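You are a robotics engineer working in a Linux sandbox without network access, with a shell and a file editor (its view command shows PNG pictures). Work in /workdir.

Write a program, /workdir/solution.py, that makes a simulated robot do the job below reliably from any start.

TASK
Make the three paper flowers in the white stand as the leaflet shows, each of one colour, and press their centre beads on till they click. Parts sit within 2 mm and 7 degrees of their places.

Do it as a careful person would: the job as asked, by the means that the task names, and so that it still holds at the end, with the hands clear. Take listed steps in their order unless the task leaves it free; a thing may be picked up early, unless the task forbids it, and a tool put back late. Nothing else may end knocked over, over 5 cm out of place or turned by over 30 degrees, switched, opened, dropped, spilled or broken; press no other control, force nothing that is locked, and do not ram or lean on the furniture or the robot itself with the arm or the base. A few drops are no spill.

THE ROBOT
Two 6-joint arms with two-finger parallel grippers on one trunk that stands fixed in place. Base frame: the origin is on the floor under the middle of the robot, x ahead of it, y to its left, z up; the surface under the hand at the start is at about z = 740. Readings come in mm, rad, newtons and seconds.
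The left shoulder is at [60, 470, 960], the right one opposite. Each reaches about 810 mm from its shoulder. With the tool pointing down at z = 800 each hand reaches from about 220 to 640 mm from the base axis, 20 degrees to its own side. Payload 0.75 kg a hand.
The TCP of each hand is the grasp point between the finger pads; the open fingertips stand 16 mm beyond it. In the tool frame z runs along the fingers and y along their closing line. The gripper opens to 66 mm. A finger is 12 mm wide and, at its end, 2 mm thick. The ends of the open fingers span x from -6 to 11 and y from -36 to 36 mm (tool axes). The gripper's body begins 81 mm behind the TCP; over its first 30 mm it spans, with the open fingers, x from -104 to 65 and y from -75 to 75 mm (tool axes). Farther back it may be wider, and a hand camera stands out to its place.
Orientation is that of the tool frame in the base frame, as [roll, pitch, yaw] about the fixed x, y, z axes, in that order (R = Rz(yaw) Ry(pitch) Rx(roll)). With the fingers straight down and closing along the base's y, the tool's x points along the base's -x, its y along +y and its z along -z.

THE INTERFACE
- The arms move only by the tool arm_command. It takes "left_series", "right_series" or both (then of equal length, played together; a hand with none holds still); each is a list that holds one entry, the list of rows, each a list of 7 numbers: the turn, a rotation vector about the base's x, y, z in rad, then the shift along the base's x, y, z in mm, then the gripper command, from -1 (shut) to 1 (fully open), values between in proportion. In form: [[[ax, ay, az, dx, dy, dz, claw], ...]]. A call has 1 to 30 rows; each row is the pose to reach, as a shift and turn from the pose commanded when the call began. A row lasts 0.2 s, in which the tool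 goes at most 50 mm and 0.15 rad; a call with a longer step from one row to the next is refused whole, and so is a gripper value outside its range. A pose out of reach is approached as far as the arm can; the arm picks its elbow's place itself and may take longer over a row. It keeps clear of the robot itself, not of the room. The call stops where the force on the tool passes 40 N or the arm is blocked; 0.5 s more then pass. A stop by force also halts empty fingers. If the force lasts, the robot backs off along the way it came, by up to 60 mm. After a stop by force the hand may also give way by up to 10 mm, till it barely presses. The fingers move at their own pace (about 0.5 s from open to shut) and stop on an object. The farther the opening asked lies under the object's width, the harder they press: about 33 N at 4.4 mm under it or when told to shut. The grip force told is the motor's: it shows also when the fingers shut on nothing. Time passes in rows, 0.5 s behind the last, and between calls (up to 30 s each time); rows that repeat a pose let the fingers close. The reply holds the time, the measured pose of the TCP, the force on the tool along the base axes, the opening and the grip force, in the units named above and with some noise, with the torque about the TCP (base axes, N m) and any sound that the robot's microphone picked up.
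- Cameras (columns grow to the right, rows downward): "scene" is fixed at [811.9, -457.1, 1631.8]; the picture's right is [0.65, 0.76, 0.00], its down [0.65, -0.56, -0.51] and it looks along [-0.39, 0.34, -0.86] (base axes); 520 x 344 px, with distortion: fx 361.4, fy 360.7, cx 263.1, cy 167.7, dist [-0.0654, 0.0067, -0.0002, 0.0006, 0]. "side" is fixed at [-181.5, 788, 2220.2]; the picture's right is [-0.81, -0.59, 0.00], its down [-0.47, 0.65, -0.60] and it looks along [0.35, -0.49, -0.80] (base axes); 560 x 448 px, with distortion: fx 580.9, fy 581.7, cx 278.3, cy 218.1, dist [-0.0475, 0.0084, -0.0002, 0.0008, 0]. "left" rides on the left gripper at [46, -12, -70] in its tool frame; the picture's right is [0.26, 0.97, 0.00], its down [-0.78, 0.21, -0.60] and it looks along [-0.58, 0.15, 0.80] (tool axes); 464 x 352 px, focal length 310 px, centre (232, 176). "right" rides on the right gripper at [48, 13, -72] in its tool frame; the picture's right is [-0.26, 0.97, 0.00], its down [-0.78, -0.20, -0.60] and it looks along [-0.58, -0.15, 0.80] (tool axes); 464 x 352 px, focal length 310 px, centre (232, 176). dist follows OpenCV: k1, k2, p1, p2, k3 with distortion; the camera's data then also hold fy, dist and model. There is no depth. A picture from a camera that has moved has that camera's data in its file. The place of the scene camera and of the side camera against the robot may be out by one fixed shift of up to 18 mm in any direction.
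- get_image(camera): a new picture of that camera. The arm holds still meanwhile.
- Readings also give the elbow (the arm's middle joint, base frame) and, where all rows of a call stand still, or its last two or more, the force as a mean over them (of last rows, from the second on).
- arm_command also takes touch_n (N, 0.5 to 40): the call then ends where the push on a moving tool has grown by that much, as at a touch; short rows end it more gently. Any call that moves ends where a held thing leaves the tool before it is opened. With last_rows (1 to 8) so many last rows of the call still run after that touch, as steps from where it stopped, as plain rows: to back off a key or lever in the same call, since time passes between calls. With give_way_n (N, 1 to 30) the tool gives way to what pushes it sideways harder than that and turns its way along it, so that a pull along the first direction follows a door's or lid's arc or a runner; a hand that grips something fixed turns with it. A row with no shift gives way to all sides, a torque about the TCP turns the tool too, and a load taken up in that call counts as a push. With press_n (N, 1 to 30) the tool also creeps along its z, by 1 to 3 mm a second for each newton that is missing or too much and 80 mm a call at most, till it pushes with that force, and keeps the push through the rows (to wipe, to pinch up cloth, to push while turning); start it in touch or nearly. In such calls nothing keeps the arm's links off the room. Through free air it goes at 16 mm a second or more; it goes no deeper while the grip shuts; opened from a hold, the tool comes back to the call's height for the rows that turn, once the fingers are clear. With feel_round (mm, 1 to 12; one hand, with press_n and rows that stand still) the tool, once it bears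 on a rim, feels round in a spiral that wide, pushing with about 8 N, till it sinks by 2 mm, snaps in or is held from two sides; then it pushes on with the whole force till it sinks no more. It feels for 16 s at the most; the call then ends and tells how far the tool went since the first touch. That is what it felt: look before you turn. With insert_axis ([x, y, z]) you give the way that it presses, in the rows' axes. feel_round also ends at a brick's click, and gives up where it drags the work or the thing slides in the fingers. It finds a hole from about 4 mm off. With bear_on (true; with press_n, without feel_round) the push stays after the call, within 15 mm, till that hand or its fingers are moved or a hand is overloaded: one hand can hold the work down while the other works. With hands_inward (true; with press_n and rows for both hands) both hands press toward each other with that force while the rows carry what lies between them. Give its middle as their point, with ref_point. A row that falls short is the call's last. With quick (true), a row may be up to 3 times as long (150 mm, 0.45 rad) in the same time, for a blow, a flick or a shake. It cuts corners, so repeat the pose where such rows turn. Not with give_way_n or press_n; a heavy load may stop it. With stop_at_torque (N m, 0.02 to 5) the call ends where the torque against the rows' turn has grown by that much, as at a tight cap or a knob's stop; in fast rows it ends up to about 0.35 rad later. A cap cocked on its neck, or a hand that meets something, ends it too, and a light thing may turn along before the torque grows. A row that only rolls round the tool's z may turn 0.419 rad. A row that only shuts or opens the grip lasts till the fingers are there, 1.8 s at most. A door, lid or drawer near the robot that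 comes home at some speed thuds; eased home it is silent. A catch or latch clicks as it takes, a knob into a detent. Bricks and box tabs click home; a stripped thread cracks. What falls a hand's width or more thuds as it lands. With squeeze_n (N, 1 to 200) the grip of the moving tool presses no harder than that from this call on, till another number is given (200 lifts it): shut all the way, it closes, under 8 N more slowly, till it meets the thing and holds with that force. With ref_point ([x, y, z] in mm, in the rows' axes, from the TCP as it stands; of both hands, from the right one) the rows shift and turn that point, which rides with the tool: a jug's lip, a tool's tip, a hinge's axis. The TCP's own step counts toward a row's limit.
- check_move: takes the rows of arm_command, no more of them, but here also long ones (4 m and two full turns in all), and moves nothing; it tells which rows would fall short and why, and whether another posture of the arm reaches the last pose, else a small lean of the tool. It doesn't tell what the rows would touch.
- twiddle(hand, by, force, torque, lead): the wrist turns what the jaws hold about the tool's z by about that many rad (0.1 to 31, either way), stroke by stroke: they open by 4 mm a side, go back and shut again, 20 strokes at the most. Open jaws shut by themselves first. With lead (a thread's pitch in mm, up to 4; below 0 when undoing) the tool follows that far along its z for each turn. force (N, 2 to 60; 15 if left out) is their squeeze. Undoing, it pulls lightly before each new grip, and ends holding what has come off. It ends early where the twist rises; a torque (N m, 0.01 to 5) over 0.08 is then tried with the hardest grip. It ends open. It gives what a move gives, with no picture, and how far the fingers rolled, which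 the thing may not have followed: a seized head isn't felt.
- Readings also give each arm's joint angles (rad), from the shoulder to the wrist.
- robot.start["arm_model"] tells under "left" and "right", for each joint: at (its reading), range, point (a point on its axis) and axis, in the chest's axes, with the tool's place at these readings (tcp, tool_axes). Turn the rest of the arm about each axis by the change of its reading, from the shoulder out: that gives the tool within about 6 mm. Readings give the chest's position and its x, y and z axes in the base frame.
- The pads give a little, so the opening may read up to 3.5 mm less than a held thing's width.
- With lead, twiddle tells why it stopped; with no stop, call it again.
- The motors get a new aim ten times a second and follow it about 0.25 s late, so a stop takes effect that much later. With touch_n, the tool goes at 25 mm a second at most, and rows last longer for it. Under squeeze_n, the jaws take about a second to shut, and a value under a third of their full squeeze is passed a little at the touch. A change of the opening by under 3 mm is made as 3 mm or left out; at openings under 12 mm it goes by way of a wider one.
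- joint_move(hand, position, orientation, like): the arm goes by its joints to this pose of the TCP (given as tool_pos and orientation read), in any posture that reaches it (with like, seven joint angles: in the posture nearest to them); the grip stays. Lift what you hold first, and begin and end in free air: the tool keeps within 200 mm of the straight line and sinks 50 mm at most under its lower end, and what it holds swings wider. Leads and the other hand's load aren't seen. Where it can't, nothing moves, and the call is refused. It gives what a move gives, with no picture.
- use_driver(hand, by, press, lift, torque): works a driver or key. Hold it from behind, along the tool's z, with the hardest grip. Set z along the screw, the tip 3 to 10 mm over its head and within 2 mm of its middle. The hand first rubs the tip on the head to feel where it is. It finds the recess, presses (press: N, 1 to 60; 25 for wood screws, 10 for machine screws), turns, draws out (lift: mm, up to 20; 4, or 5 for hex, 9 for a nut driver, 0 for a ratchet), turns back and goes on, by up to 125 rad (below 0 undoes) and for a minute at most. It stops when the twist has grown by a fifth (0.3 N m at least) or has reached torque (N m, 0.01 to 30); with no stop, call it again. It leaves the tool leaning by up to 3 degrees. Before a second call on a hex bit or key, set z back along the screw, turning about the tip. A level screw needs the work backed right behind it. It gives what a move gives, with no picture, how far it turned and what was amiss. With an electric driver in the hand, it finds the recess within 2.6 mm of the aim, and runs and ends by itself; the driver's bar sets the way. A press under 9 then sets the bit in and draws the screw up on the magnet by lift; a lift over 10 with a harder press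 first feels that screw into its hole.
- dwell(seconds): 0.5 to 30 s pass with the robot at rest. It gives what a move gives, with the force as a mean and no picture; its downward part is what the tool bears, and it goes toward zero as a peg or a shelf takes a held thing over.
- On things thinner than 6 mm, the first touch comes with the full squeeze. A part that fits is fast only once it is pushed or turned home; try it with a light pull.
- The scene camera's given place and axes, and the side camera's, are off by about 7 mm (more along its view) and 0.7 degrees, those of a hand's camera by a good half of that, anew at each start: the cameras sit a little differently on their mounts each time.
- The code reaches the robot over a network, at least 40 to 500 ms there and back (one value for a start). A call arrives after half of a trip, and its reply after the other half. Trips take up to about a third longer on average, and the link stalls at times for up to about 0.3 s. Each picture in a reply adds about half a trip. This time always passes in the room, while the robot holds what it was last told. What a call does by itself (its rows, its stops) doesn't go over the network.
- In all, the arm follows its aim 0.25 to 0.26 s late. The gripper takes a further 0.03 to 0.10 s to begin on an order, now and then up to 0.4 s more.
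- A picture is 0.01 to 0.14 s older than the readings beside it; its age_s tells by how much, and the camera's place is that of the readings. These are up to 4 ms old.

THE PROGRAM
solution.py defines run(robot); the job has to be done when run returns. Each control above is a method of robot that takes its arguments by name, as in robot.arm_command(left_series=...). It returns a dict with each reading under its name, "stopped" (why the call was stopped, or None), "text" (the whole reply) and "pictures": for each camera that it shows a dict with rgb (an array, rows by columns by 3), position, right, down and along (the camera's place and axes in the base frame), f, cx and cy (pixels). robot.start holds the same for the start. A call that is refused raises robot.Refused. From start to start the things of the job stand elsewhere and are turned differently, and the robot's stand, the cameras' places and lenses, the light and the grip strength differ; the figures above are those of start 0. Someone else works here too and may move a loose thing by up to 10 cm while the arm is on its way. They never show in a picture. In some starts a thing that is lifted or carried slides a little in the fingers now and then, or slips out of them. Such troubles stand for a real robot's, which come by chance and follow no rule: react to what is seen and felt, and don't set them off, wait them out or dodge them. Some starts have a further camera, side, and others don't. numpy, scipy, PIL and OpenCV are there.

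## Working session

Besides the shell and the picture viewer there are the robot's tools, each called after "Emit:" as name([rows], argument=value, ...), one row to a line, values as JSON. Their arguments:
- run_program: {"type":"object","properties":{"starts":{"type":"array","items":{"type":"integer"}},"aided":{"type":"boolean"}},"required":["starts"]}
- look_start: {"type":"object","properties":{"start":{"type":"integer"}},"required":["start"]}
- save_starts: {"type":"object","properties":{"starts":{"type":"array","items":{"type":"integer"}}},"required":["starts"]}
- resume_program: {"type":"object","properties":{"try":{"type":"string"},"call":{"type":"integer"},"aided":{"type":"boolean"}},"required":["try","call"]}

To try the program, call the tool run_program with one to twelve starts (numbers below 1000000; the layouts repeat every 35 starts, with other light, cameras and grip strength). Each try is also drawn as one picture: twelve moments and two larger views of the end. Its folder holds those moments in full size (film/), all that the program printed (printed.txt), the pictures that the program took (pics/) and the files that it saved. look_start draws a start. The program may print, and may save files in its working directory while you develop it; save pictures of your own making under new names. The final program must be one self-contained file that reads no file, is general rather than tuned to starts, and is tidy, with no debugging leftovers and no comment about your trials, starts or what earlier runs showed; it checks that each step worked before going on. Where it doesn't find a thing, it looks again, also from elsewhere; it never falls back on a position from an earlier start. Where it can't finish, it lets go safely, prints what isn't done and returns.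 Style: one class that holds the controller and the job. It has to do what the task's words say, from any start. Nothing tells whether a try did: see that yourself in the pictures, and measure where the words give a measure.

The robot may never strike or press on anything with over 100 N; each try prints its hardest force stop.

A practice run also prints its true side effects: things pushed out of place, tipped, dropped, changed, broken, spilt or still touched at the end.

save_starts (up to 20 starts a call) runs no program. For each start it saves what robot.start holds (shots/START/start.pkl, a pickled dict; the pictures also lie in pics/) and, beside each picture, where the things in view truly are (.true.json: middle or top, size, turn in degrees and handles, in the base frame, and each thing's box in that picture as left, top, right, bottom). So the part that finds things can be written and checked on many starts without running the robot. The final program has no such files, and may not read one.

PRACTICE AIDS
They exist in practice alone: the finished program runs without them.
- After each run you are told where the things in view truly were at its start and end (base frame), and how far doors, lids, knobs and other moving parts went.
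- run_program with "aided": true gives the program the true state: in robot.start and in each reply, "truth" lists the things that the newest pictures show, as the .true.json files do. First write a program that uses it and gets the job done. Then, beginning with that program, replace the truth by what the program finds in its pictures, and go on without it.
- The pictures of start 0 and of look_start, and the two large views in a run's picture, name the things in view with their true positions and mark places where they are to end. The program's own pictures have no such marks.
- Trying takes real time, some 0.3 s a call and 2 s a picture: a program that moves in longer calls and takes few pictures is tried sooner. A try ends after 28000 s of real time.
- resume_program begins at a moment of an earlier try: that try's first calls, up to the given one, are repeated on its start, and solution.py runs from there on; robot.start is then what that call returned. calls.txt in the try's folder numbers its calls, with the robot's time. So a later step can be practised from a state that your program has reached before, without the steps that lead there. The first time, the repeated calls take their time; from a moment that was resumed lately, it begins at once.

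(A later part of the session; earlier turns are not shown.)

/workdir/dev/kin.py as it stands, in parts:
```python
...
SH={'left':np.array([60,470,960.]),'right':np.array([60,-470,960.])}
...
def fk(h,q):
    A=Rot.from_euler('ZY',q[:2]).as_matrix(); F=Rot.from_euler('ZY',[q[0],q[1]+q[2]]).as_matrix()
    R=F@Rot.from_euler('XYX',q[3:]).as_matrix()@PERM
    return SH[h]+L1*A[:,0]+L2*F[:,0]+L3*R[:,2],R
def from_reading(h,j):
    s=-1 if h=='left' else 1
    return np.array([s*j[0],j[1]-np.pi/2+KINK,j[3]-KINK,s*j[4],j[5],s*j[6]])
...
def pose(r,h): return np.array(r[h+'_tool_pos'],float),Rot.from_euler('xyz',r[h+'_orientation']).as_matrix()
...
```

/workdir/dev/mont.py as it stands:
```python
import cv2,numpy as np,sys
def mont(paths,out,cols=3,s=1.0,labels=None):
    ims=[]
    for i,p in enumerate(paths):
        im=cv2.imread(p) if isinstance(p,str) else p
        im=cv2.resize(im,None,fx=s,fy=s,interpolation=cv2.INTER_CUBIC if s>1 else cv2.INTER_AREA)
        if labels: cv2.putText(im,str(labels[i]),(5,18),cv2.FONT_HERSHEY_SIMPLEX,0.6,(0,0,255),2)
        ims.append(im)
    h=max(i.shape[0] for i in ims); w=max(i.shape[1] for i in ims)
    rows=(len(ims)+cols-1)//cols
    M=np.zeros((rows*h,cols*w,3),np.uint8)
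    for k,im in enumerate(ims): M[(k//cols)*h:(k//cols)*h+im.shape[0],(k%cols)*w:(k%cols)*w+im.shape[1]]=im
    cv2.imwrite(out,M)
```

View /workdir/view/a.png

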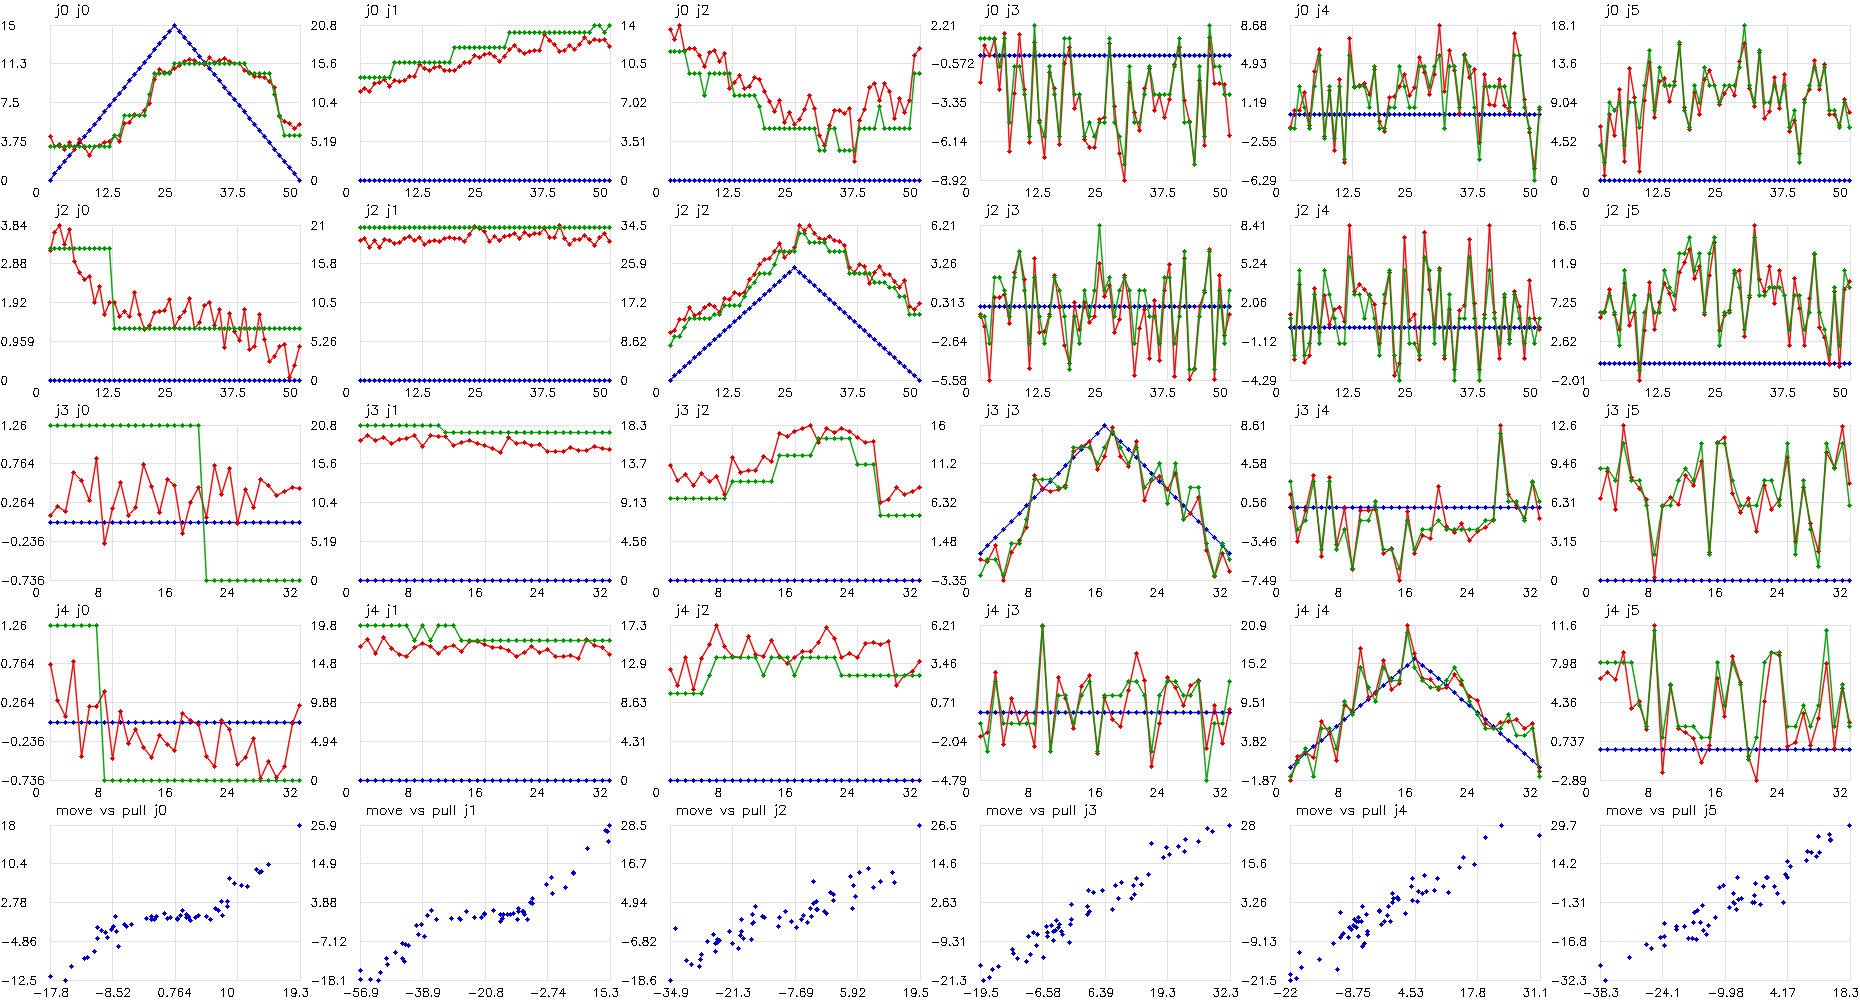

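```bash
cd /workdir
cat > /tmp/b.py <<'E'
exec(open('dev/kin.py').read()); import json
from scipy.optimize import least_squares
for s in range(35):
    S=pickle.load(open(f'shots/{s}/start.pkl','rb')); o=f'{s:2d}'
    for h in SH:
        P=S['pictures'][h]; C=np.array(P['position']); A=np.array([P['right'],P['down'],P['along']]).T; p,R=pose(S,h)
        T=[t for t in json.load(open(f'shots/{s}/pics/000_{h}.true.json'))['things'] if ('cup' in t['name'] or 'collar' in t['name']) and t['box'][0]>1 and t['box'][1]>1 and t['box'][2]<461 and t['box'][3]<350]
        if len(T)<2: o+=' |'+' '*40; continue
        def res(x):
            r=[]
            for t in T:
                c=(Rot.from_rotvec(x*1e-3).as_matrix()@A).T@(np.array(t['centre'])-C); b=t['box']; r+=list(c[:2]/c[2]*P['f']+[232,176]-[(b[0]+b[2])/2,(b[1]+b[3])/2])
            return np.array(r)
        f=least_squares(res,np.zeros(3)); o+=f' | n{len(T)} rot {np.round(f.x).astype(int)} rms {f.fun.std():.1f} f{P["f"]}'.ljust(42)
    print(o,np.round(S['left_tool_pos']),np.round(S['right_tool_pos']))
E
python3 /tmp/b.py
```

```text
Traceback (most recent call last):
  File "/tmp/b.py", line 7, in <module>
    T=[t for t in json.load(open(f'shots/{s}/pics/000_{h}.true.json'))['things'] if ('cup' in t['name'] or 'collar' in t['name']) and t['box'][0]>1 and t['box'][1]>1 and t['box'][2]<461 and t['box'][3]<350]
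                                                                                                                                      ~^^^^^^^
KeyError: 'box'
```

```bash
cd /workdir; sed -i "s/if ('cup' in t/if 'box' in t and ('cup' in t/" /tmp/b.py; python3 /tmp/b.py
```

```text
 0 | n8 rot [ 42  17 -20] rms 1.0 f310.3     | n3 rot [-84 -33  55] rms 0.5 f310.3     [326. 137. 998.] [ 316. -157. 1066.]
 1 | n7 rot [-32   9  43] rms 2.7 f310.3     | n2 rot [-33 -25 -43] rms 0.8 f310.3     [ 344.  239. 1068.] [ 282.  -55. 1040.]
 2 | n6 rot [-6 -4 -7] rms 1.9 f310.3        | n3 rot [ 54  13 -30] rms 0.8 f310.3     [ 338.  102. 1007.] [ 344. -237. 1010.]
 3 | n8 rot [ 27  26 -43] rms 1.6 f310.3     | n3 rot [26  4 28] rms 0.8 f310.3        [ 363.  207. 1019.] [ 332. -119. 1048.]
 4 | n8 rot [-19  24 -22] rms 3.2 f310.3     | n3 rot [ -9 -30  15] rms 0.4 f310.3     [363. 207. 997.] [ 332. -119. 1030.]
 5 | n6 rot [-22  16 -22] rms 2.7 f310.3     | n3 rot [-6 24 28] rms 0.3 f310.3        [384. 163. 966.] [ 369. -194. 1023.]
 6 | n6 rot [  8 -45  24] rms 1.6 f310.3     | n2 rot [-46 -47 -11] rms 0.9 f310.3     [ 307.  176. 1068.] [ 274.  -92. 1068.]
 7 | n8 rot [-50  50  42] rms 2.0 f310.3     | n3 rot [ 21 -19  53] rms 0.3 f310.3     [ 339.   99. 1038.] [ 316. -158. 1044.]
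 8 | n7 rot [-101   63   87] rms 1.0 f310.3  | n3 rot [  2 -13 -38] rms 0.6 f310.3     [377. 178. 990.] [ 316. -158. 1041.]
 9 | n8 rot [12 -2 92] rms 0.8 f310.3        | n2 rot [   8  -10 -126] rms 0.3 f310.3  [ 279.   76. 1051.] [ 422. -225.  988.]
10 | n7 rot [-57   9  -8] rms 1.4 f310.3     | n3 rot [-39   2  90] rms 0.3 f310.3     [ 343.  240. 1063.] [343. -76. 965.]
11 | n8 rot [ 46  10 -25] rms 1.0 f310.3     | n3 rot [-41  -5 -73] rms 0.6 f310.3     [ 315.  162. 1075.] [ 340.  -95. 1036.]
12 | n6 rot [-52  42  25] rms 1.9 f310.3     | n3 rot [32 68 16] rms 0.6 f310.3        [337. 105. 988.] [ 325. -139. 1045.]
13 | n8 rot [44 37 12] rms 2.6 f310.3        | n3 rot [-6 18  4] rms 0.1 f310.3        [ 345.   73. 1009.] [ 377. -179. 1001.]
14 | n6 rot [-21  41  -2] rms 0.3 f310.3     | n3 rot [-5 -8  4] rms 0.8 f310.3        [ 358.  216. 1056.] [ 345.  -72. 1018.]
15 | n7 rot [-26  34   5] rms 1.1 f310.3     | n3 rot [-13  40  35] rms 0.2 f310.3     [ 268.  111. 1071.] [ 323. -145. 1058.]
16 | n7 rot [ 24 -58   5] rms 0.3 f310.3     | n3 rot [ 37  45 -65] rms 0.2 f310.3     [ 312.  168. 1095.] [ 282.  -58. 1047.]
17 | n7 rot [30 -7  0] rms 0.7 f310.3        | n3 rot [  5 -17 -13] rms 0.7 f310.3     [ 352.  225. 1075.] [ 344.  -73. 1018.]
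18 | n8 rot [ 10  21 -48] rms 2.2 f310.3     | n3 rot [ 24  35 -65] rms 0.5 f310.3     [ 310.  170. 1095.] [ 338. -101. 1007.]
19 | n6 rot [59 24  4] rms 2.3 f310.3        |                                         [342.  88. 965.] [ 439. -281.  988.]
20 | n7 rot [-93  -8  30] rms 1.1 f310.3     | n3 rot [ 50  55 -39] rms 0.3 f310.3     [ 338.  105. 1029.] [ 356. -219. 1068.]
21 | n6 rot [-33  -5  -2] rms 0.9 f310.3     | n3 rot [ -8 -31  25] rms 0.2 f310.3     [ 319.  154. 1041.] [ 273.  -93. 1076.]
22 | n6 rot [-47  10 -11] rms 0.3 f310.3     | n2 rot [ 32 -32   5] rms 0.2 f310.3     [ 327.  135. 1042.] [ 333. -115. 1020.]
23 | n7 rot [-30  36 116] rms 2.7 f310.3     | n3 rot [-12  -3 -18] rms 0.8 f310.3     [ 331.  126. 1001.] [ 323. -144. 1055.]
24 | n6 rot [  3 -21  30] rms 1.9 f310.3     | n3 rot [  4  21 -58] rms 0.1 f310.3     [ 328.  133. 1053.] [ 357. -217. 1017.]
25 | n6 rot [-54  41  49] rms 0.9 f310.3     | n4 rot [-33  11 -36] rms 2.2 f310.3     [ 326.  136. 1001.] [ 322. -145. 1052.]
26 | n8 rot [-23 -34 -18] rms 0.5 f310.3     | n3 rot [-20 -45  21] rms 0.2 f310.3     [ 306.  179. 1080.] [ 284.  -50. 1057.]
27 | n7 rot [-47  28   2] rms 0.7 f310.3     | n3 rot [ -4 -18 -21] rms 0.5 f310.3     [379. 175. 992.] [ 317. -157. 1058.]
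28 | n8 rot [-34 -31 -36] rms 0.6 f310.3     | n3 rot [  32   39 -100] rms 0.2 f310.3  [ 300.  190. 1083.] [ 342.  -84. 1023.]
29 | n7 rot [-9  7 56] rms 2.3 f310.3        | n3 rot [-6  6 12] rms 0.2 f310.3        [ 338.  101. 1014.] [ 318. -154. 1060.]
30 | n6 rot [-40 -32  29] rms 1.3 f310.3     | n2 rot [ 13   6 -60] rms 1.1 f310.3     [ 360.  212. 1002.] [ 336. -106. 1039.]
31 | n7 rot [-25  16  59] rms 0.7 f310.3     | n3 rot [81 10  8] rms 0.6 f310.3        [ 274.   93. 1072.] [ 383. -166.  966.]
32 | n4 rot [ 60 -65 -55] rms 4.4 f310.3     | n3 rot [ 19  18 -24] rms 0.7 f310.3     [400. 114. 965.] [ 306. -178. 1086.]
33 | n5 rot [ 86 -25 -17] rms 1.7 f310.3     | n3 rot [-40  12 103] rms 0.6 f310.3     [363. 206. 999.] [ 280.  -70. 1049.]
34 | n6 rot [-9 40 61] rms 1.3 f310.3        | n3 rot [-3 -9  1] rms 0.8 f310.3        [ 352.  226. 1014.] [ 398. -124.  966.]
```

```bash
cd /workdir
cat > /tmp/b.py <<'E'
exec(open('dev/kin.py').read())
for s in (0,7,19,33):
    S=pickle.load(open(f'shots/{s}/start.pkl','rb'))
    if s==0: print([k for k in S]); print(S['arm_model']['left'])
    e=[]
    for h in SH:
        p,R=pose(S,h); q=from_reading(h,S[h+'_joint angles']); e.append(fk(h,q)[0]-p)
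        P=S['pictures'][h]; e.append(R.T@(P['position']-p))
    print(s,S['chest position'],e)
import glob
for st in (0,35,70):
    print([int(np.percentile(cv2.imread(f).min(2),97)) for f in sorted(glob.glob(f'runs/010_start{st}/pics/*left.png'))])
print([(int(np.percentile(cv2.imread(f'shots/{s}/pics/000_left.png').min(2),97)),int(np.percentile(cv2.imread(f'shots/{s}/pics/000_right.png').min(2),97))) for s in range(35)])
print(open('runs/010_start0/pics/130_left.json').read()); print(open('runs/012_start0/calls.txt').read()[:600])
E
python3 /tmp/b.py
```

```text
['stopped', 'text', 'clock', 'left_tool_pos', 'left_orientation', 'left_ft_force', 'left_torque', 'left_grip_width', 'left_grasp_force', 'left_joint angles', 'left_elbow', 'right_tool_pos', 'right_orientation', 'right_ft_force', 'right_torque', 'right_grip_width', 'right_grasp_force', 'right_joint angles', 'right_elbow', 'chest position', 'chest axes', 'pictures', 'arm_model']
{'at': [0.89692, 0.2536, 0.0, 1.44478, 0.00122, 1.46381, 0.89204], 'range': [[-3.05433, 3.05433], [-1.81514, 1.22173], [0.0, 0.0], [0.03491, 3.10669], [-3.05433, 3.05433], [-1.8326, 2.19911], [-3.05433, 3.05433]], 'point': [[60.0, 470.0, -48.0], [60.0, 470.0, 0.0], [60.0, 470.0, 0.0], [143.0, 366.1, 275.5], [266.7, 211.1, 250.0], [328.6, 133.6, 237.3], [327.2, 135.2, 132.5]], 'axis': [[0.0, 0.0, -1.0], [0.7814, 0.624, 0.0], [0.0, 0.0, 0.0], [0.7814, 0.624, 0.0], [-0.619, 0.775, 0.1273], [0.7813, 0.6242, -0.0012], [0.0138, -0.0154, 0.9998]], 'slides': [False, False, False, False, False, False, False], 'tcp': [326.0, 136.7, 37.6], 'tool_axes': [[-0.9999, 0.0038, 0.0131], [0.004, 0.9999, 0.0153], [-0.013, 0.0154, -0.9998]]}
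0 [0.1, -0.1, 960.1] [array([ 0.02, -0.48,  0.16]), array([ 46.79, -11.59, -69.33]), array([ 0.01,  0.55, -0.37]), array([ 47.46,  13.04, -72.35])]
7 [0.1, 0.1, 959.9] [array([ 0.06, -0.24,  0.12]), array([ 48.1 , -11.96, -71.89]), array([ 0.21,  0.57, -0.11]), array([ 47.51,  12.23, -72.51])]
19 [0.1, 0.2, 960.0] [array([ 0.45, -0.01, -0.4 ]), array([ 48.05, -13.36, -71.81]), array([ 0.05,  0.39, -0.22]), array([ 49.29,  12.7 , -72.61])]
33 [-0.2, 0.0, 960.0] [array([-0.05, -0.22, -0.06]), array([ 48.52, -13.33, -71.48]), array([-0.03,  0.78, -0.2 ]), array([ 50.14,  13.87, -71.36])]
[198, 179, 187, 174, 168, 172, 181, 186, 169, 181, 176, 182, 184, 162, 194, 186, 184, 192, 198, 193, 196, 205, 182, 207, 192, 190, 189, 183, 179, 178, 194, 182, 184, 176, 188, 189, 171, 179, 186, 190, 191]
[200, 227, 205, 204, 228, 228, 227, 220, 234, 187, 218, 226, 218, 233, 207, 238, 236, 222, 220, 213, 207, 219, 213, 210, 234, 248, 214, 224, 212, 210, 223, 241, 220, 224, 209, 222, 223, 223, 225, 237, 212]
[217, 201, 215, 204, 191, 199, 209, 193, 208, 215, 194, 196, 203, 203, 200, 215, 196, 196, 202, 217, 228, 222, 205, 235, 215, 233, 197, 189, 200, 194, 188, 188, 202, 191, 206, 194, 202, 193, 199, 193, 197]
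[(198, 209), (254, 233), (247, 215), (223, 200), (213, 195), (215, 175), (218, 239), (230, 203), (213, 183), (212, 185), (245, 192), (235, 165), (209, 164), (230, 231), (214, 203), (226, 246), (250, 220), (215, 197), (207, 180), (240, 222), (231, 251), (224, 198), (206, 217), (231, 216), (241, 201), (174, 187), (220, 236), (233, 216), (255, 225), (214, 254), (210, 177), (252, 249), (218, 184), (232, 179), (247, 210)]
{"position": [522.9, 293.2, 997.0], "right": [-0.8939, -0.4272, 0.1362], "down": [-0.4003, 0.8971, 0.1869], "along": [-0.202, 0.1126, -0.9728], "f": 310.3, "cx": 232.0, "cy": 176.0, "age_s": 0.026}
1 3.1 s arm_command
2 6.7 s joint_move
3 17.5 s dwell
4 18.7 s arm_command
5 19.9 s arm_command
6 21.2 s arm_command
7 22.4 s arm_command
8 23.6 s arm_command
9 24.8 s arm_command
10 26.1 s arm_command
11 27.3 s arm_command
12 28.5 s arm_command
13 29.7 s arm_command
14 30.9 s arm_command
15 32.1 s arm_command
16 33.4 s arm_command
17 34.6 s arm_command
18 35.8 s arm_command
19 37.0 s arm_command
20 38.2 s arm_command
21 39.5 s arm_command
22 40.9 s arm_command
23 42.1 s arm_command
24 43.3 s arm_command
25 44.6 s arm_command
26 45.8 s arm_command
27 47.0 s arm_command
28 48.2 s arm_command
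29
```

```bash
cd /workdir; mkdir -p src; cat > src/a_geometry.py <<'E'
"""Assembles the three paper flowers in their stand.

Lengths are in mm and angles in rad; a pose is a 4 x 4 matrix in the base frame.
"""
from types import SimpleNamespace as Record

import cv2
import numpy as np
from scipy.spatial.transform import Rotation

# ---------------------------------------------------------------- the robot

SIDES = ("left", "right")
MIRROR = {"left": 1.0, "right": -1.0}
SHOULDER = {side: np.array([60.0, 470.0 * MIRROR[side], 960.0]) for side in SIDES}
LINKS = np.array([305.94, 300.0, 199.75])
ELBOW_KINK = np.arctan2(60, 300)
TOOL_AXES = np.array([[0.0, 0.0, 1.0], [0.0, 1.0, 0.0], [-1.0, 0.0, 0.0]])
UP = np.array([0.0, 0.0, 1.0])
OPEN = 66.0
TABLE_Z = 740.0
BOARD_Z = 748.0


def rotation(axis, angle):
    """Rotation matrices about the x (0), y (1) or z (2) axis."""
    angle = np.asarray(angle, float)
    i, j = (axis + 1) % 3, (axis + 2) % 3
    matrix = np.zeros(angle.shape + (3, 3))
    matrix[..., axis, axis] = 1
    matrix[..., i, i] = matrix[..., j, j] = np.cos(angle)
    matrix[..., j, i] = np.sin(angle)
    matrix[..., i, j] = -np.sin(angle)
    return matrix


def turn(vector):
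    return Rotation.from_rotvec(vector).as_matrix()


def turn_between(start, end):
    """The rotation vector that takes one pose's orientation to another's."""
    return Rotation.from_matrix(end[:3, :3] @ start[:3, :3].T).as_rotvec()


def frame(position=(0.0, 0.0, 0.0), axes=np.eye(3)):
    position, axes = np.asarray(position, float), np.asarray(axes, float)
    pose = np.zeros(np.broadcast_shapes(position.shape[:-1], axes.shape[:-2]) + (4, 4))
    pose[..., :3, :3], pose[..., :3, 3], pose[..., 3, 3] = axes, position, 1
    return pose


def invert(pose):
    axes = np.swapaxes(pose[..., :3, :3], -1, -2)
    return frame(-(axes @ pose[..., :3, 3:])[..., 0], axes)


def apply(pose, points):
    points = np.asarray(points, float)
    if points.ndim == 1:
        return pose[..., :3, :3] @ points + pose[..., :3, 3]
    return points @ np.swapaxes(pose[..., :3, :3], -1, -2) + pose[..., None, :3, 3]


def shifted(pose, shift):
    return frame(pose[..., :3, 3] + shift, pose[..., :3, :3])


def length(vectors):
    return np.linalg.norm(vectors, axis=-1)


def unit(vectors):
    return vectors / length(vectors)[..., None]


def wrap(angle, period=2 * np.pi):
    return (angle + period / 2) % period - period / 2


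def heading(vector):
    return np.arctan2(vector[..., 1], vector[..., 0])


def leaning(azimuth, tilt):
    """Tool axes with the fingers tilted toward the azimuth and the camera on their upper side."""
    return rotation(2, azimuth) @ rotation(1, -np.asarray(tilt)) @ np.diag([1.0, -1.0, -1.0])


def forward(side, joints, links=LINKS):
    """The tool's pose for waist, shoulder, elbow, forearm roll, wrist pitch and tool roll."""
    q = np.moveaxis(np.asarray(joints, float), -1, 0)
    waist = rotation(2, q[0])
    upper, fore = waist @ rotation(1, q[1]), waist @ rotation(1, q[1] + q[2])
    axes = fore @ rotation(0, q[3]) @ rotation(1, q[4]) @ rotation(0, q[5]) @ TOOL_AXES
    reach = links[0] * upper[..., 0] + links[1] * fore[..., 0] + links[2] * axes[..., 2]
    return frame(SHOULDER[side] + reach, axes)


def inverse(side, pose, links=LINKS):
    """Joint angles for a pose; one that is out of reach gives a straight elbow."""
    wrist = pose[..., :3, 3] - links[2] * pose[..., :3, 2] - SHOULDER[side]
    cosine = (length(wrist) ** 2 - links[0] ** 2 - links[1] ** 2) / (2 * links[0] * links[1])
    bend = np.arccos(np.clip(cosine, -1, 1))
    rise = (np.arctan2(wrist[..., 2], length(wrist[..., :2]))
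            + np.arctan2(links[1] * np.sin(bend), links[0] + links[1] * np.cos(bend)))
    fore = rotation(2, heading(wrist)) @ rotation(1, bend - rise)
    m = np.swapaxes(fore, -1, -2) @ pose[..., :3, :3] @ TOOL_AXES.T
    return np.stack([heading(wrist), -rise, bend, np.arctan2(m[..., 1, 0], -m[..., 2, 0]),
                     np.arccos(np.clip(m[..., 0, 0], -1, 1)), np.arctan2(m[..., 0, 1], m[..., 0, 2])], -1)


def joint_readings(side, q):
    """The robot's own seven joint readings for the six angles used here."""
    sign = -MIRROR[side]
    return [float(a) for a in (sign * q[0], q[1] + np.pi / 2 - ELBOW_KINK, 0, q[2] + ELBOW_KINK,
                               sign * q[3], q[4], sign * q[5])]

E
cat > dev/rec.py <<'E'

import pickle as _pickle, time as _time
class _Rec:
    def __init__(s,r): s._r=r; s.start=r.start; s.Refused=r.Refused; s.log=[]; s.notes=[]; s.t0=_time.time()
    def __getattr__(s,n):
        f=getattr(s._r,n)
        def g(**k):
            try: r=f(**k)
            except s.Refused as e: s.log.append((n,k,str(e))); print('REFUSED',n,e); raise
            s.log.append((n,k,dict(r)))
            if n!='get_image':
                for l in r['text'].split('\n'):
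                    if l.strip() and not l.startswith(('left_','right_','chest','clock','taken','truth')) and 'allow a turn' not in l: print('  [%d]'%len(s.log),l[:160])
            return r
        return g
    def save(s): _pickle.dump((dict(s.start),s.log,s.notes),open('log.pkl','wb')); print('real s',round(_time.time()-s.t0),'cpu',round(_time.process_time()))
E
cat > dev/e6.py <<'E'
def rpose(r,h): return frame(r[h+'_tool_pos'],Rotation.from_euler('xyz',r[h+'_orientation']).as_matrix())
class X:
    def __init__(s,r): s.r=r; s.aim={}; s.grip={'left':1.,'right':1.}
    def sync(s,h,T):
        s.r.joint_move(hand=h,position=list(T[:3,3]),orientation=list(Rotation.from_matrix(T[:3,:3]).as_euler('xyz')),like=joint_readings(h,inverse(h,T))); s.aim[h]=T
    def rows(s,h,Ts):
        for i in range(0,len(Ts),30):
            a=s.aim[h]; rep=s.r.arm_command(**{h+'_series':[[[*map(float,turn_between(a,T)),*map(float,T[:3,3]-a[:3,3]),s.grip[h]] for T in Ts[i:i+30]]]}); s.aim[h]=Ts[i:i+30][-1]
        return rep
    def goq(s,h,q,hold=2):
        q0=inverse(h,s.aim[h]); n=1
        while True:
            P=forward(h,np.linspace(q0,q,n+1))
            if all(length(a[:3,3]-b[:3,3])<45 and length(turn_between(a,b))<.145 for a,b in zip(P,P[1:])): break
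            n+=1
        return s.rows(h,list(P[1:])+[P[-1]]*hold)
VIEWS=[(520,240,380,40,None),(380,370,300,60,30),(620,370,320,25,40),(500,240,330,45,30),(470,200,330,-60,None),(640,130,330,-25,45),(380,130,300,-45,30),(440,-20,330,-20,45)]
def view(h,x,y,d,off,tilt,mount):
    m=MIRROR[h]; t=np.array([x,y*m,750.]); az=heading(t-SHOULDER[h])+np.radians(off)*m
    R=leaning(az,np.radians(tilt)) if tilt else leaning(az+np.pi,np.radians(10))
    return frame(t-R@mount[:3,2]*d-R@mount[:3,3],R)
def exp(robot):
    x=X(robot); S=robot.start; mount={}
    for h in SIDES:
        P=S['pictures'][h]; mount[h]=invert(rpose(S,h))@frame(P['position'],np.array([P['right'],P['down'],P['along']]).T)
    park={h:frame([290,450*MIRROR[h],1080],leaning(np.pi,0)) for h in SIDES}
    for h in SIDES: x.sync(h,park[h])
    for h in SIDES:
        for i,v in enumerate(VIEWS):
            T=view(h,*v,mount[h]); x.goq(h,inverse(h,T)); robot.get_image(camera=h); x.rows(h,[x.aim[h]])
            if i==3:
                for g in (0,-1,1): x.grip[h]=float(g); x.rows(h,[x.aim[h]]*4); g<1 and robot.get_image(camera=h)
        x.goq(h,inverse(h,park[h]))
def run(robot):
    r=_Rec(robot)
    try: exp(r)
    finally: r.save()
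E
cat src/a_geometry.py dev/rec.py dev/e6.py > solution.py
python3 - <<'E'
exec(open('/workdir/solution.py').read()); np.set_printoptions(precision=2,suppress=True,linewidth=200)
import pickle; S=pickle.load(open('/workdir/shots/0/start.pkl','rb'))
for h in SIDES:
    P=S['pictures'][h]; m=invert(rpose(S,h))@frame(P['position'],np.array([P['right'],P['down'],P['along']]).T)
    print(inverse(h,rpose(S,h)), joint_readings(h,inverse(h,rpose(S,h))))
    for v in VIEWS:
        T=view(h,*v,m); q=inverse(h,T); print(T[:3,3],q,np.abs(forward(h,q)-T).max().round(6))
E
```

```text
[-0.9  -1.12  1.25  0.    1.46 -0.89] [0.8974584672414332, 0.2512346765363481, 0.0, 1.4480934893977953, -0.0004167330667471919, 1.4619354802585733, 0.893821605722491]
[ 406.02  164.55 1012.14] [-0.66 -0.93  0.92 -0.14  1.69 -0.91] 0.0
[373.65 411.19 961.57] [-0.48 -1.57  2.02  0.59  1.01  1.62] 0.0
[595.48 402.47 982.1 ] [-0.24 -1.1   1.43  0.52  0.67  2.33] 0.0
[513.22 285.24 991.08] [-0.54 -1.14  1.39  0.46  1.    2.11] 0.0
[437.14 309.14 967.6 ] [-0.48 -1.13  1.37  0.16  1.4   1.12] 0.0
[651.17 182.84 989.63] [-0.32 -0.67  0.74 -0.57  0.91 -2.28] 0.0
[413.87 105.73 961.57] [-0.64 -1.03  1.33 -0.5   1.02 -1.96] 0.0
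[465.99  27.35 989.63] [-0.7  -0.92  1.17 -0.6   0.72 -2.25] 0.0
[ 0.88 -1.2   1.14  0.    1.66  0.88] [0.8847033380267306, 0.1692050358782128, 0.0, 1.3332197654477593, 0.0008809696115499721, 1.660104511411966, 0.8810709192600739]
[ 405.34 -166.78 1008.99] [ 0.66 -0.94  0.94  0.14  1.68  0.9 ] 0.0
[ 375.96 -410.39  958.66] [ 0.48 -1.55  2.02 -0.59  1.   -1.61] 0.0
[ 597.64 -400.77  979.43] [ 0.24 -1.09  1.42 -0.52  0.67 -2.32] 0.0
[ 515.   -283.48  988.16] [ 0.54 -1.13  1.39 -0.46  1.   -2.11] 0.0
[ 439.36 -309.12  964.45] [ 0.48 -1.12  1.37 -0.16  1.4  -1.12] 0.0
[ 650.42 -180.03  987.12] [ 0.33 -0.67  0.74  0.57  0.91  2.29] 0.0
[ 411.7  -104.64  958.66] [ 0.64 -1.03  1.34  0.51  1.    1.96] 0.0
[464.46 -24.87 987.12] [ 0.71 -0.92  1.17  0.6   0.71  2.25] 0.0
```

Emit:
run_program(starts=[1,8,9,23,33])

```text
start 1: the program ran to its end; ended at 110 s after 62 calls; force stops 0; side effects: none; picture: runs/013_start1/film.png
truly, at the start (base frame, mm): white flower stand middle [431.0, 81.0, 763.0], turned -89.0 degrees; moss card middle [332.0, -200.0, 757.0], turned -90.0 degrees; flower stem middle [535.0, -285.0, 811.0], turned -90.0 degrees; leaf collar middle [533.0, -50.0, 744.0], turned -22.0 degrees; large petal cup middle [440.0, 350.0, 754.0], turned -90.0 degrees; middle petal cup middle [351.0, 467.0, 754.0], turned -50.0 degrees; small petal cup middle [729.0, 389.0, 746.0], turned -27.0 degrees; flower stem middle [465.0, -285.0, 811.0], turned -90.0 degrees; leaf collar middle [475.0, -137.0, 752.0], turned -176.0 degrees; large petal cup middle [528.0, 432.0, 754.0], turned -79.0 degrees; middle petal cup middle [475.0, 263.0, 754.0], turned 31.0 degrees; small petal cup middle [352.0, 350.0, 754.0], turned -45.0 degrees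; flower stem middle [395.0, -285.0, 811.0], turned -90.0 degrees; leaf collar middle [294.0, -11.0, 744.0], turned 136.0 degrees; large petal cup middle [311.0, 220.0, 753.0], turned 37.0 degrees; middle petal cup middle [528.0, 350.0, 754.0], turned -51.0 degrees
truly, at the end (base frame, mm): white flower stand middle [431.0, 81.0, 763.0], turned -89.0 degrees; moss card middle [332.0, -200.0, 757.0], turned -90.0 degrees; flower stem middle [535.0, -285.0, 811.0], turned -90.0 degrees; leaf collar middle [533.0, -50.0, 744.0], turned -22.0 degrees; large petal cup middle [440.0, 350.0, 754.0], turned -90.0 degrees; middle petal cup middle [351.0, 467.0, 754.0], turned -50.0 degrees; small petal cup middle [729.0, 389.0, 746.0], turned -27.0 degrees; flower stem middle [465.0, -285.0, 811.0], turned -90.0 degrees; leaf collar middle [475.0, -137.0, 752.0], turned -176.0 degrees; large petal cup middle [528.0, 432.0, 754.0], turned -79.0 degrees; middle petal cup middle [475.0, 263.0, 754.0], turned 31.0 degrees; small petal cup middle [352.0, 350.0, 754.0], turned -45.0 degrees; flower stem middle [395.0, -285.0, 811.0], turned -90.0 degrees; leaf collar middle [294.0, -11.0, 744.0], turned 136.0 degrees; large petal cup middle [311.0, 220.0, 753.0], turned 37.0 degrees; middle petal cup middle [528.0, 350.0, 754.0], turned -51.0 degrees
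real s 151 cpu 1

start 8: the program ran to its end; ended at 98 s after 62 calls; force stops 0; side effects: none; picture: runs/013_start8/film.png
truly, at the start (base frame, mm): white flower stand middle [497.0, -19.0, 763.0], turned 70.0 degrees; moss card middle [382.0, -300.0, 757.0], turned -90.0 degrees; flower stem middle [585.0, -385.0, 811.0], turned -90.0 degrees; leaf collar middle [637.0, -299.0, 749.0], turned -20.0 degrees; large petal cup middle [387.0, 171.0, 755.0], turned -103.0 degrees; middle petal cup middle [380.0, 358.0, 754.0], turned -90.0 degrees; small petal cup middle [635.0, 164.0, 751.0], turned -92.0 degrees; flower stem middle [515.0, -385.0, 811.0], turned -90.0 degrees; leaf collar middle [516.0, -257.0, 752.0], turned -105.0 degrees; large petal cup middle [738.0, 305.0, 746.0], turned 156.0 degrees; middle petal cup middle [505.0, 141.0, 754.0], turned -39.0 degrees; small petal cup middle [402.0, 250.0, 754.0], turned -45.0 degrees; flower stem middle [445.0, -385.0, 811.0], turned -90.0 degrees; leaf collar middle [374.0, -135.0, 744.0], turned 25.0 degrees; large petal cup middle [340.0, 66.0, 746.0], turned -151.0 degrees; middle petal cup middle [578.0, 250.0, 754.0], turned -51.0 degrees
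truly, at the end (base frame, mm): white flower stand middle [497.0, -19.0, 763.0], turned 70.0 degrees; moss card middle [382.0, -300.0, 757.0], turned -90.0 degrees; flower stem middle [585.0, -385.0, 811.0], turned -90.0 degrees; leaf collar middle [637.0, -299.0, 749.0], turned -20.0 degrees; large petal cup middle [387.0, 171.0, 755.0], turned -103.0 degrees; middle petal cup middle [380.0, 358.0, 754.0], turned -90.0 degrees; small petal cup middle [635.0, 164.0, 751.0], turned -92.0 degrees; flower stem middle [515.0, -385.0, 811.0], turned -90.0 degrees; leaf collar middle [516.0, -257.0, 752.0], turned -105.0 degrees; large petal cup middle [738.0, 305.0, 746.0], turned 156.0 degrees; middle petal cup middle [505.0, 141.0, 754.0], turned -39.0 degrees; small petal cup middle [402.0, 250.0, 754.0], turned -45.0 degrees; flower stem middle [445.0, -385.0, 811.0], turned -90.0 degrees; leaf collar middle [374.0, -135.0, 744.0], turned 25.0 degrees; large petal cup middle [340.0, 66.0, 746.0], turned -151.0 degrees; middle petal cup middle [578.0, 250.0, 754.0], turned -51.0 degrees
real s 131 cpu 1

start 9: the program ran to its end; ended at 88 s after 62 calls; force stops 0; side effects: none; picture: runs/013_start9/film.png
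truly, at the start (base frame, mm): white flower stand middle [428.0, -23.0, 763.0], turned 175.0 degrees; moss card middle [382.0, -300.0, 757.0], turned -90.0 degrees; flower stem middle [585.0, -385.0, 811.0], turned -90.0 degrees; leaf collar middle [754.0, -302.0, 744.0], turned -107.0 degrees; large petal cup middle [370.0, 154.0, 754.0], turned -143.0 degrees; middle petal cup middle [340.0, 354.0, 749.0], turned -147.0 degrees; small petal cup middle [684.0, 266.0, 746.0], turned -21.0 degrees; flower stem middle [515.0, -385.0, 811.0], turned -90.0 degrees; leaf collar middle [515.0, -300.0, 752.0], turned -90.0 degrees; large petal cup middle [578.0, 332.0, 754.0], turned -79.0 degrees; middle petal cup middle [355.0, 72.0, 746.0], turned 171.0 degrees; small petal cup middle [402.0, 250.0, 754.0], turned -45.0 degrees; flower stem middle [445.0, -385.0, 811.0], turned -90.0 degrees; leaf collar middle [455.0, -141.0, 744.0], turned 137.0 degrees; large petal cup middle [619.0, 67.0, 746.0], turned 107.0 degrees; middle petal cup middle [578.0, 250.0, 754.0], turned -51.0 degrees
truly, at the end (base frame, mm): white flower stand middle [428.0, -23.0, 763.0], turned 175.0 degrees; moss card middle [382.0, -300.0, 757.0], turned -90.0 degrees; flower stem middle [585.0, -385.0, 811.0], turned -90.0 degrees; leaf collar middle [754.0, -302.0, 744.0], turned -107.0 degrees; large petal cup middle [370.0, 154.0, 754.0], turned -143.0 degrees; middle petal cup middle [340.0, 354.0, 749.0], turned -147.0 degrees; small petal cup middle [684.0, 266.0, 746.0], turned -21.0 degrees; flower stem middle [515.0, -385.0, 811.0], turned -90.0 degrees; leaf collar middle [515.0, -300.0, 752.0], turned -90.0 degrees; large petal cup middle [578.0, 332.0, 754.0], turned -79.0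 degrees; middle petal cup middle [355.0, 72.0, 746.0], turned 171.0 degrees; small petal cup middle [402.0, 250.0, 754.0], turned -45.0 degrees; flower stem middle [445.0, -385.0, 811.0], turned -90.0 degrees; leaf collar middle [455.0, -141.0, 744.0], turned 137.0 degrees; large petal cup middle [619.0, 67.0, 746.0], turned 107.0 degrees; middle petal cup middle [578.0, 250.0, 754.0], turned -51.0 degrees
real s 123 cpu 1

start 23: the program ran to its end; ended at 94 s after 62 calls; force stops 0; side effects: none; picture: runs/013_start23/film.png
truly, at the start (base frame, mm): white flower stand middle [480.0, 40.0, 763.0], turned 5.0 degrees; moss card middle [332.0, -250.0, 757.0], turned -90.0 degrees; flower stem middle [535.0, -335.0, 811.0], turned -90.0 degrees; leaf collar middle [571.0, -232.0, 752.0], turned -137.0 degrees; large petal cup middle [310.0, 106.0, 746.0], turned -80.0 degrees; middle petal cup middle [383.0, 409.0, 754.0], turned -100.0 degrees; small petal cup middle [660.0, 292.0, 746.0], turned -62.0 degrees; flower stem middle [465.0, -335.0, 811.0], turned -90.0 degrees; leaf collar middle [441.0, -164.0, 752.0], turned 9.0 degrees; large petal cup middle [528.0, 382.0, 754.0], turned -79.0 degrees; middle petal cup middle [440.0, 218.0, 754.0], turned -62.0 degrees; small petal cup middle [352.0, 300.0, 754.0], turned -45.0 degrees; flower stem middle [395.0, -335.0, 811.0], turned -90.0 degrees; leaf collar middle [395.0, -250.0, 752.0], turned -90.0 degrees; large petal cup middle [330.0, 206.0, 754.0], turned 78.0 degrees; middle petal cup middle [528.0, 300.0, 754.0], turned -51.0 degrees
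truly, at the end (base frame, mm): white flower stand middle [480.0, 40.0, 763.0], turned 5.0 degrees; moss card middle [332.0, -250.0, 757.0], turned -90.0 degrees; flower stem middle [535.0, -335.0, 811.0], turned -90.0 degrees; leaf collar middle [571.0, -232.0, 752.0], turned -137.0 degrees; large petal cup middle [310.0, 106.0, 746.0], turned -80.0 degrees; middle petal cup middle [383.0, 409.0, 754.0], turned -100.0 degrees; small petal cup middle [660.0, 292.0, 746.0], turned -62.0 degrees; flower stem middle [465.0, -335.0, 811.0], turned -90.0 degrees; leaf collar middle [441.0, -164.0, 752.0], turned 9.0 degrees; large petal cup middle [528.0, 382.0, 754.0], turned -79.0 degrees; middle petal cup middle [440.0, 218.0, 754.0], turned -62.0 degrees; small petal cup middle [352.0, 300.0, 754.0], turned -45.0 degrees; flower stem middle [395.0, -335.0, 811.0], turned -90.0 degrees; leaf collar middle [395.0, -250.0, 752.0], turned -90.0 degrees; large petal cup middle [330.0, 206.0, 754.0], turned 78.0 degrees; middle petal cup middle [528.0, 300.0, 754.0], turned -51.0 degrees
real s 128 cpu 1

start 33: the program ran to its end; ended at 88 s after 62 calls; force stops 0; side effects: none; picture: runs/013_start33/film.png
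truly, at the start (base frame, mm): white flower stand middle [470.0, 105.0, 763.0], turned -39.0 degrees; moss card middle [332.0, -200.0, 757.0], turned -90.0 degrees; flower stem middle [535.0, -285.0, 811.0], turned -90.0 degrees; leaf collar middle [516.0, -31.0, 744.0], turned 88.0 degrees; large petal cup middle [440.0, 350.0, 754.0], turned -90.0 degrees; middle petal cup middle [339.0, 460.0, 754.0], turned -116.0 degrees; small petal cup middle [677.0, 346.0, 746.0], turned -84.0 degrees; flower stem middle [465.0, -285.0, 811.0], turned -90.0 degrees; leaf collar middle [465.0, -200.0, 752.0], turned -90.0 degrees; large petal cup middle [528.0, 432.0, 754.0], turned -79.0 degrees; middle petal cup middle [425.0, 276.0, 755.0], turned 18.0 degrees; small petal cup middle [352.0, 350.0, 754.0], turned -45.0 degrees; flower stem middle [395.0, -285.0, 811.0], turned -90.0 degrees; leaf collar middle [406.0, -119.0, 752.0], turned 60.0 degrees; large petal cup middle [303.0, 202.0, 747.0], turned -24.0 degrees; middle petal cup middle [528.0, 350.0, 754.0], turned -51.0 degrees
truly, at the end (base frame, mm): white flower stand middle [470.0, 105.0, 763.0], turned -39.0 degrees; moss card middle [332.0, -200.0, 757.0], turned -90.0 degrees; flower stem middle [535.0, -285.0, 811.0], turned -90.0 degrees; leaf collar middle [516.0, -31.0, 744.0], turned 88.0 degrees; large petal cup middle [440.0, 350.0, 754.0], turned -90.0 degrees; middle petal cup middle [339.0, 460.0, 754.0], turned -116.0 degrees; small petal cup middle [677.0, 346.0, 746.0], turned -84.0 degrees; flower stem middle [465.0, -285.0, 811.0], turned -90.0 degrees; leaf collar middle [465.0, -200.0, 752.0], turned -90.0 degrees; large petal cup middle [528.0, 432.0, 754.0], turned -79.0 degrees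; middle petal cup middle [425.0, 276.0, 755.0], turned 18.0 degrees; small petal cup middle [352.0, 350.0, 754.0], turned -45.0 degrees; flower stem middle [395.0, -285.0, 811.0], turned -90.0 degrees; leaf collar middle [406.0, -119.0, 752.0], turned 60.0 degrees; large petal cup middle [303.0, 202.0, 747.0], turned -24.0 degrees; middle petal cup middle [528.0, 350.0, 754.0], turned -51.0 degrees
real s 123 cpu 1
```

```bash
cd /workdir; ls -l --time-style=full-iso runs/013*/log.pkl runs/013*/solution.py | cut -c24-; python3 - <<'E'
import sys; sys.path.insert(0,'dev')
from mont import mont
import glob
P=sorted(glob.glob('runs/013_start8/pics/0*t.png'))[2:]
mont(P,'view/a.png',5,0.8,[p.split('/')[-1] for p in P])
E
```

```text
t 12186582 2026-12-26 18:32:18.869556655 +0000 runs/013_start1/log.pkl
t     7228 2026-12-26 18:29:47.157711963 +0000 runs/013_start1/solution.py
t 12186498 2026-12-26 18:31:22.629559181 +0000 runs/013_start23/log.pkl
t     7228 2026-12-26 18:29:12.784542593 +0000 runs/013_start23/solution.py
t 12186578 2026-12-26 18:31:17.281559421 +0000 runs/013_start33/log.pkl
t     7228 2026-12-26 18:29:12.908673447 +0000 runs/013_start33/solution.py
t 12186675 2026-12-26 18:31:24.217559110 +0000 runs/013_start8/log.pkl
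t     7228 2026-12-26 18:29:11.973501245 +0000 runs/013_start8/solution.py
t 12186612 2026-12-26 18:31:17.109559429 +0000 runs/013_start9/log.pkl
t     7228 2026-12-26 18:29:12.637935973 +0000 runs/013_start9/solution.py
```

View /workdir/view/a.png

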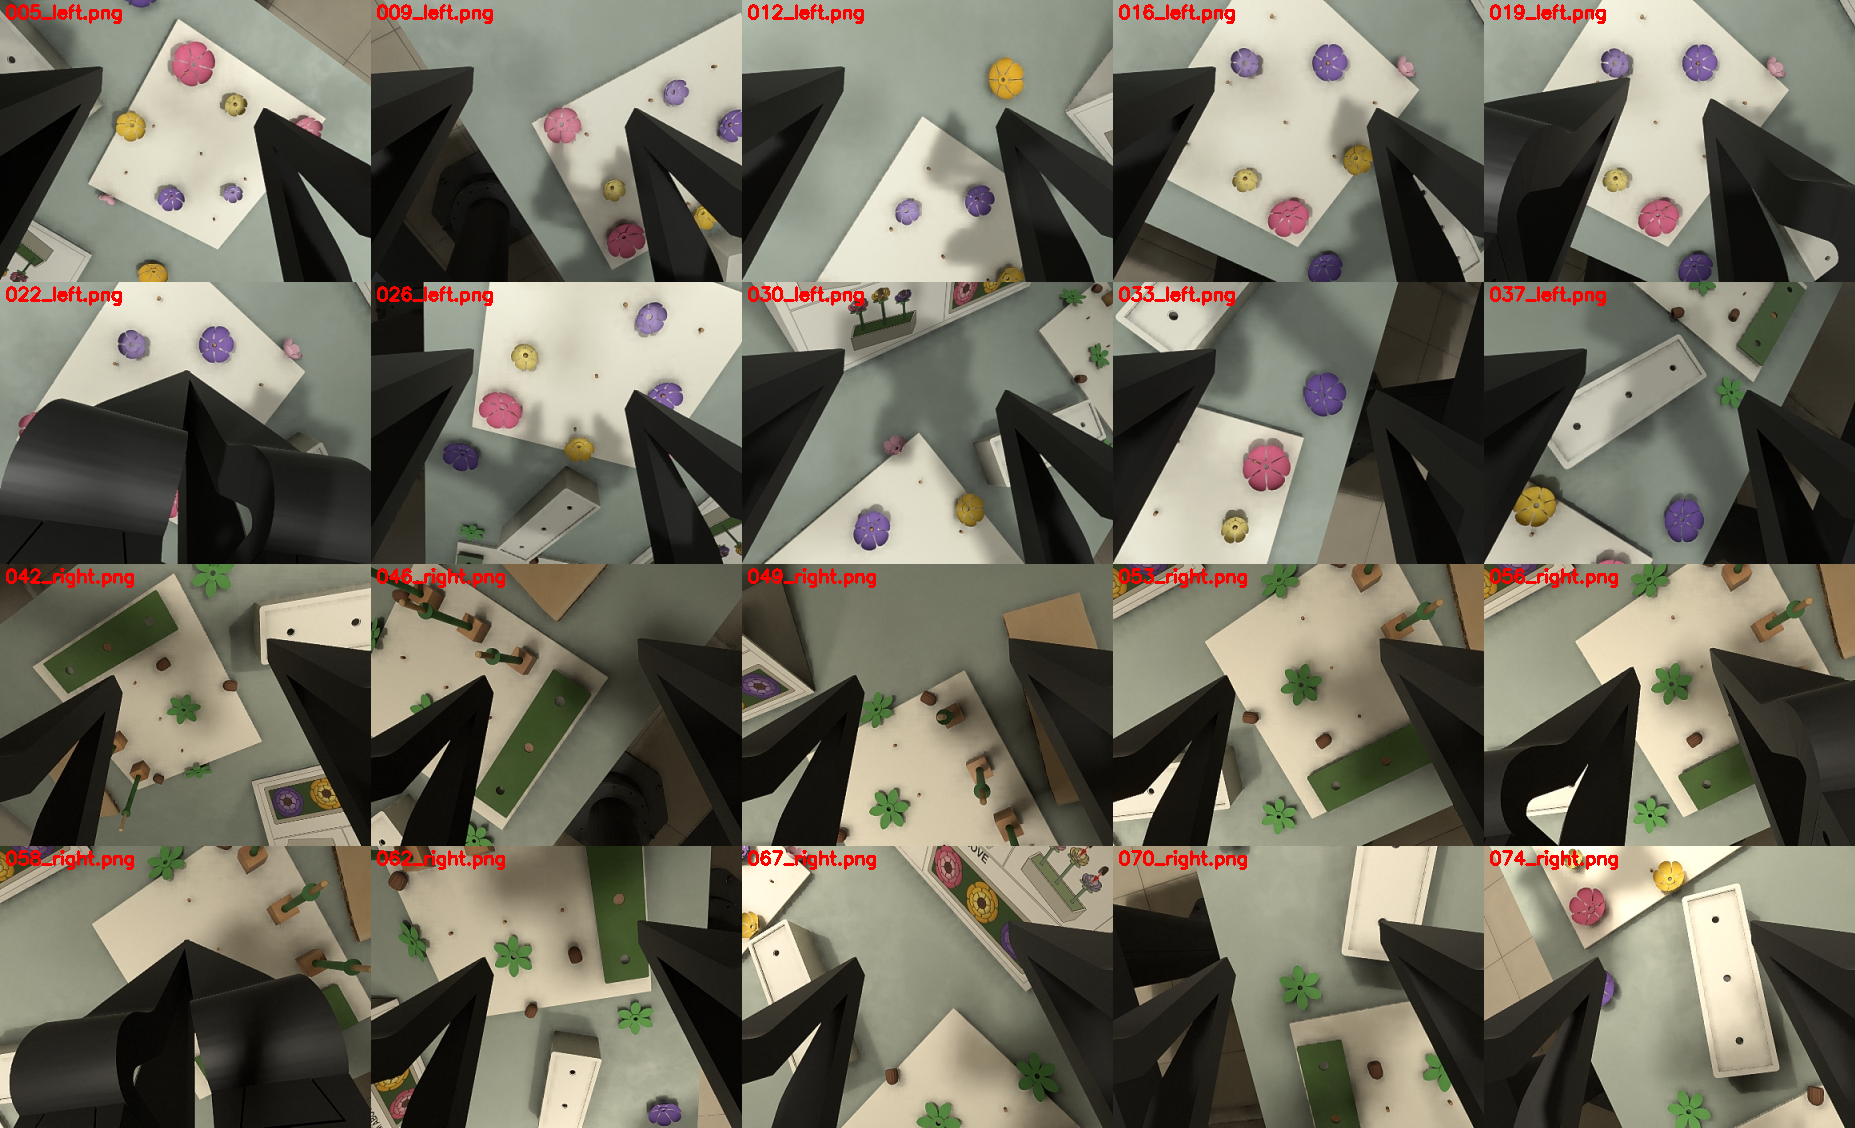

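```bash
cd /workdir
python3 - <<'E'
import sys; sys.path.insert(0,'dev')
from mont import mont
import pickle,numpy as np,cv2
ims=[]
for s in (9,33):
  S,L,_=pickle.load(open(f'runs/013_start{s}/log.pkl','rb'))
  for h in('left','right'):
    P=[l[2]['pictures'][h]['rgb'] for l in L if l[0]=='get_image' and l[1]['camera']==h]
    m=np.max(P[:4]+P[6:],0); g=lambda x:(255*(x/255.)**0.5).astype(np.uint8)[...,::-1].copy()
    if s==9 or h=='left': ims+=[g(m),g(P[4]),g(P[5])]
mont(ims,'view/a.png',3,1.3)
E
```

```text
(no output)
```

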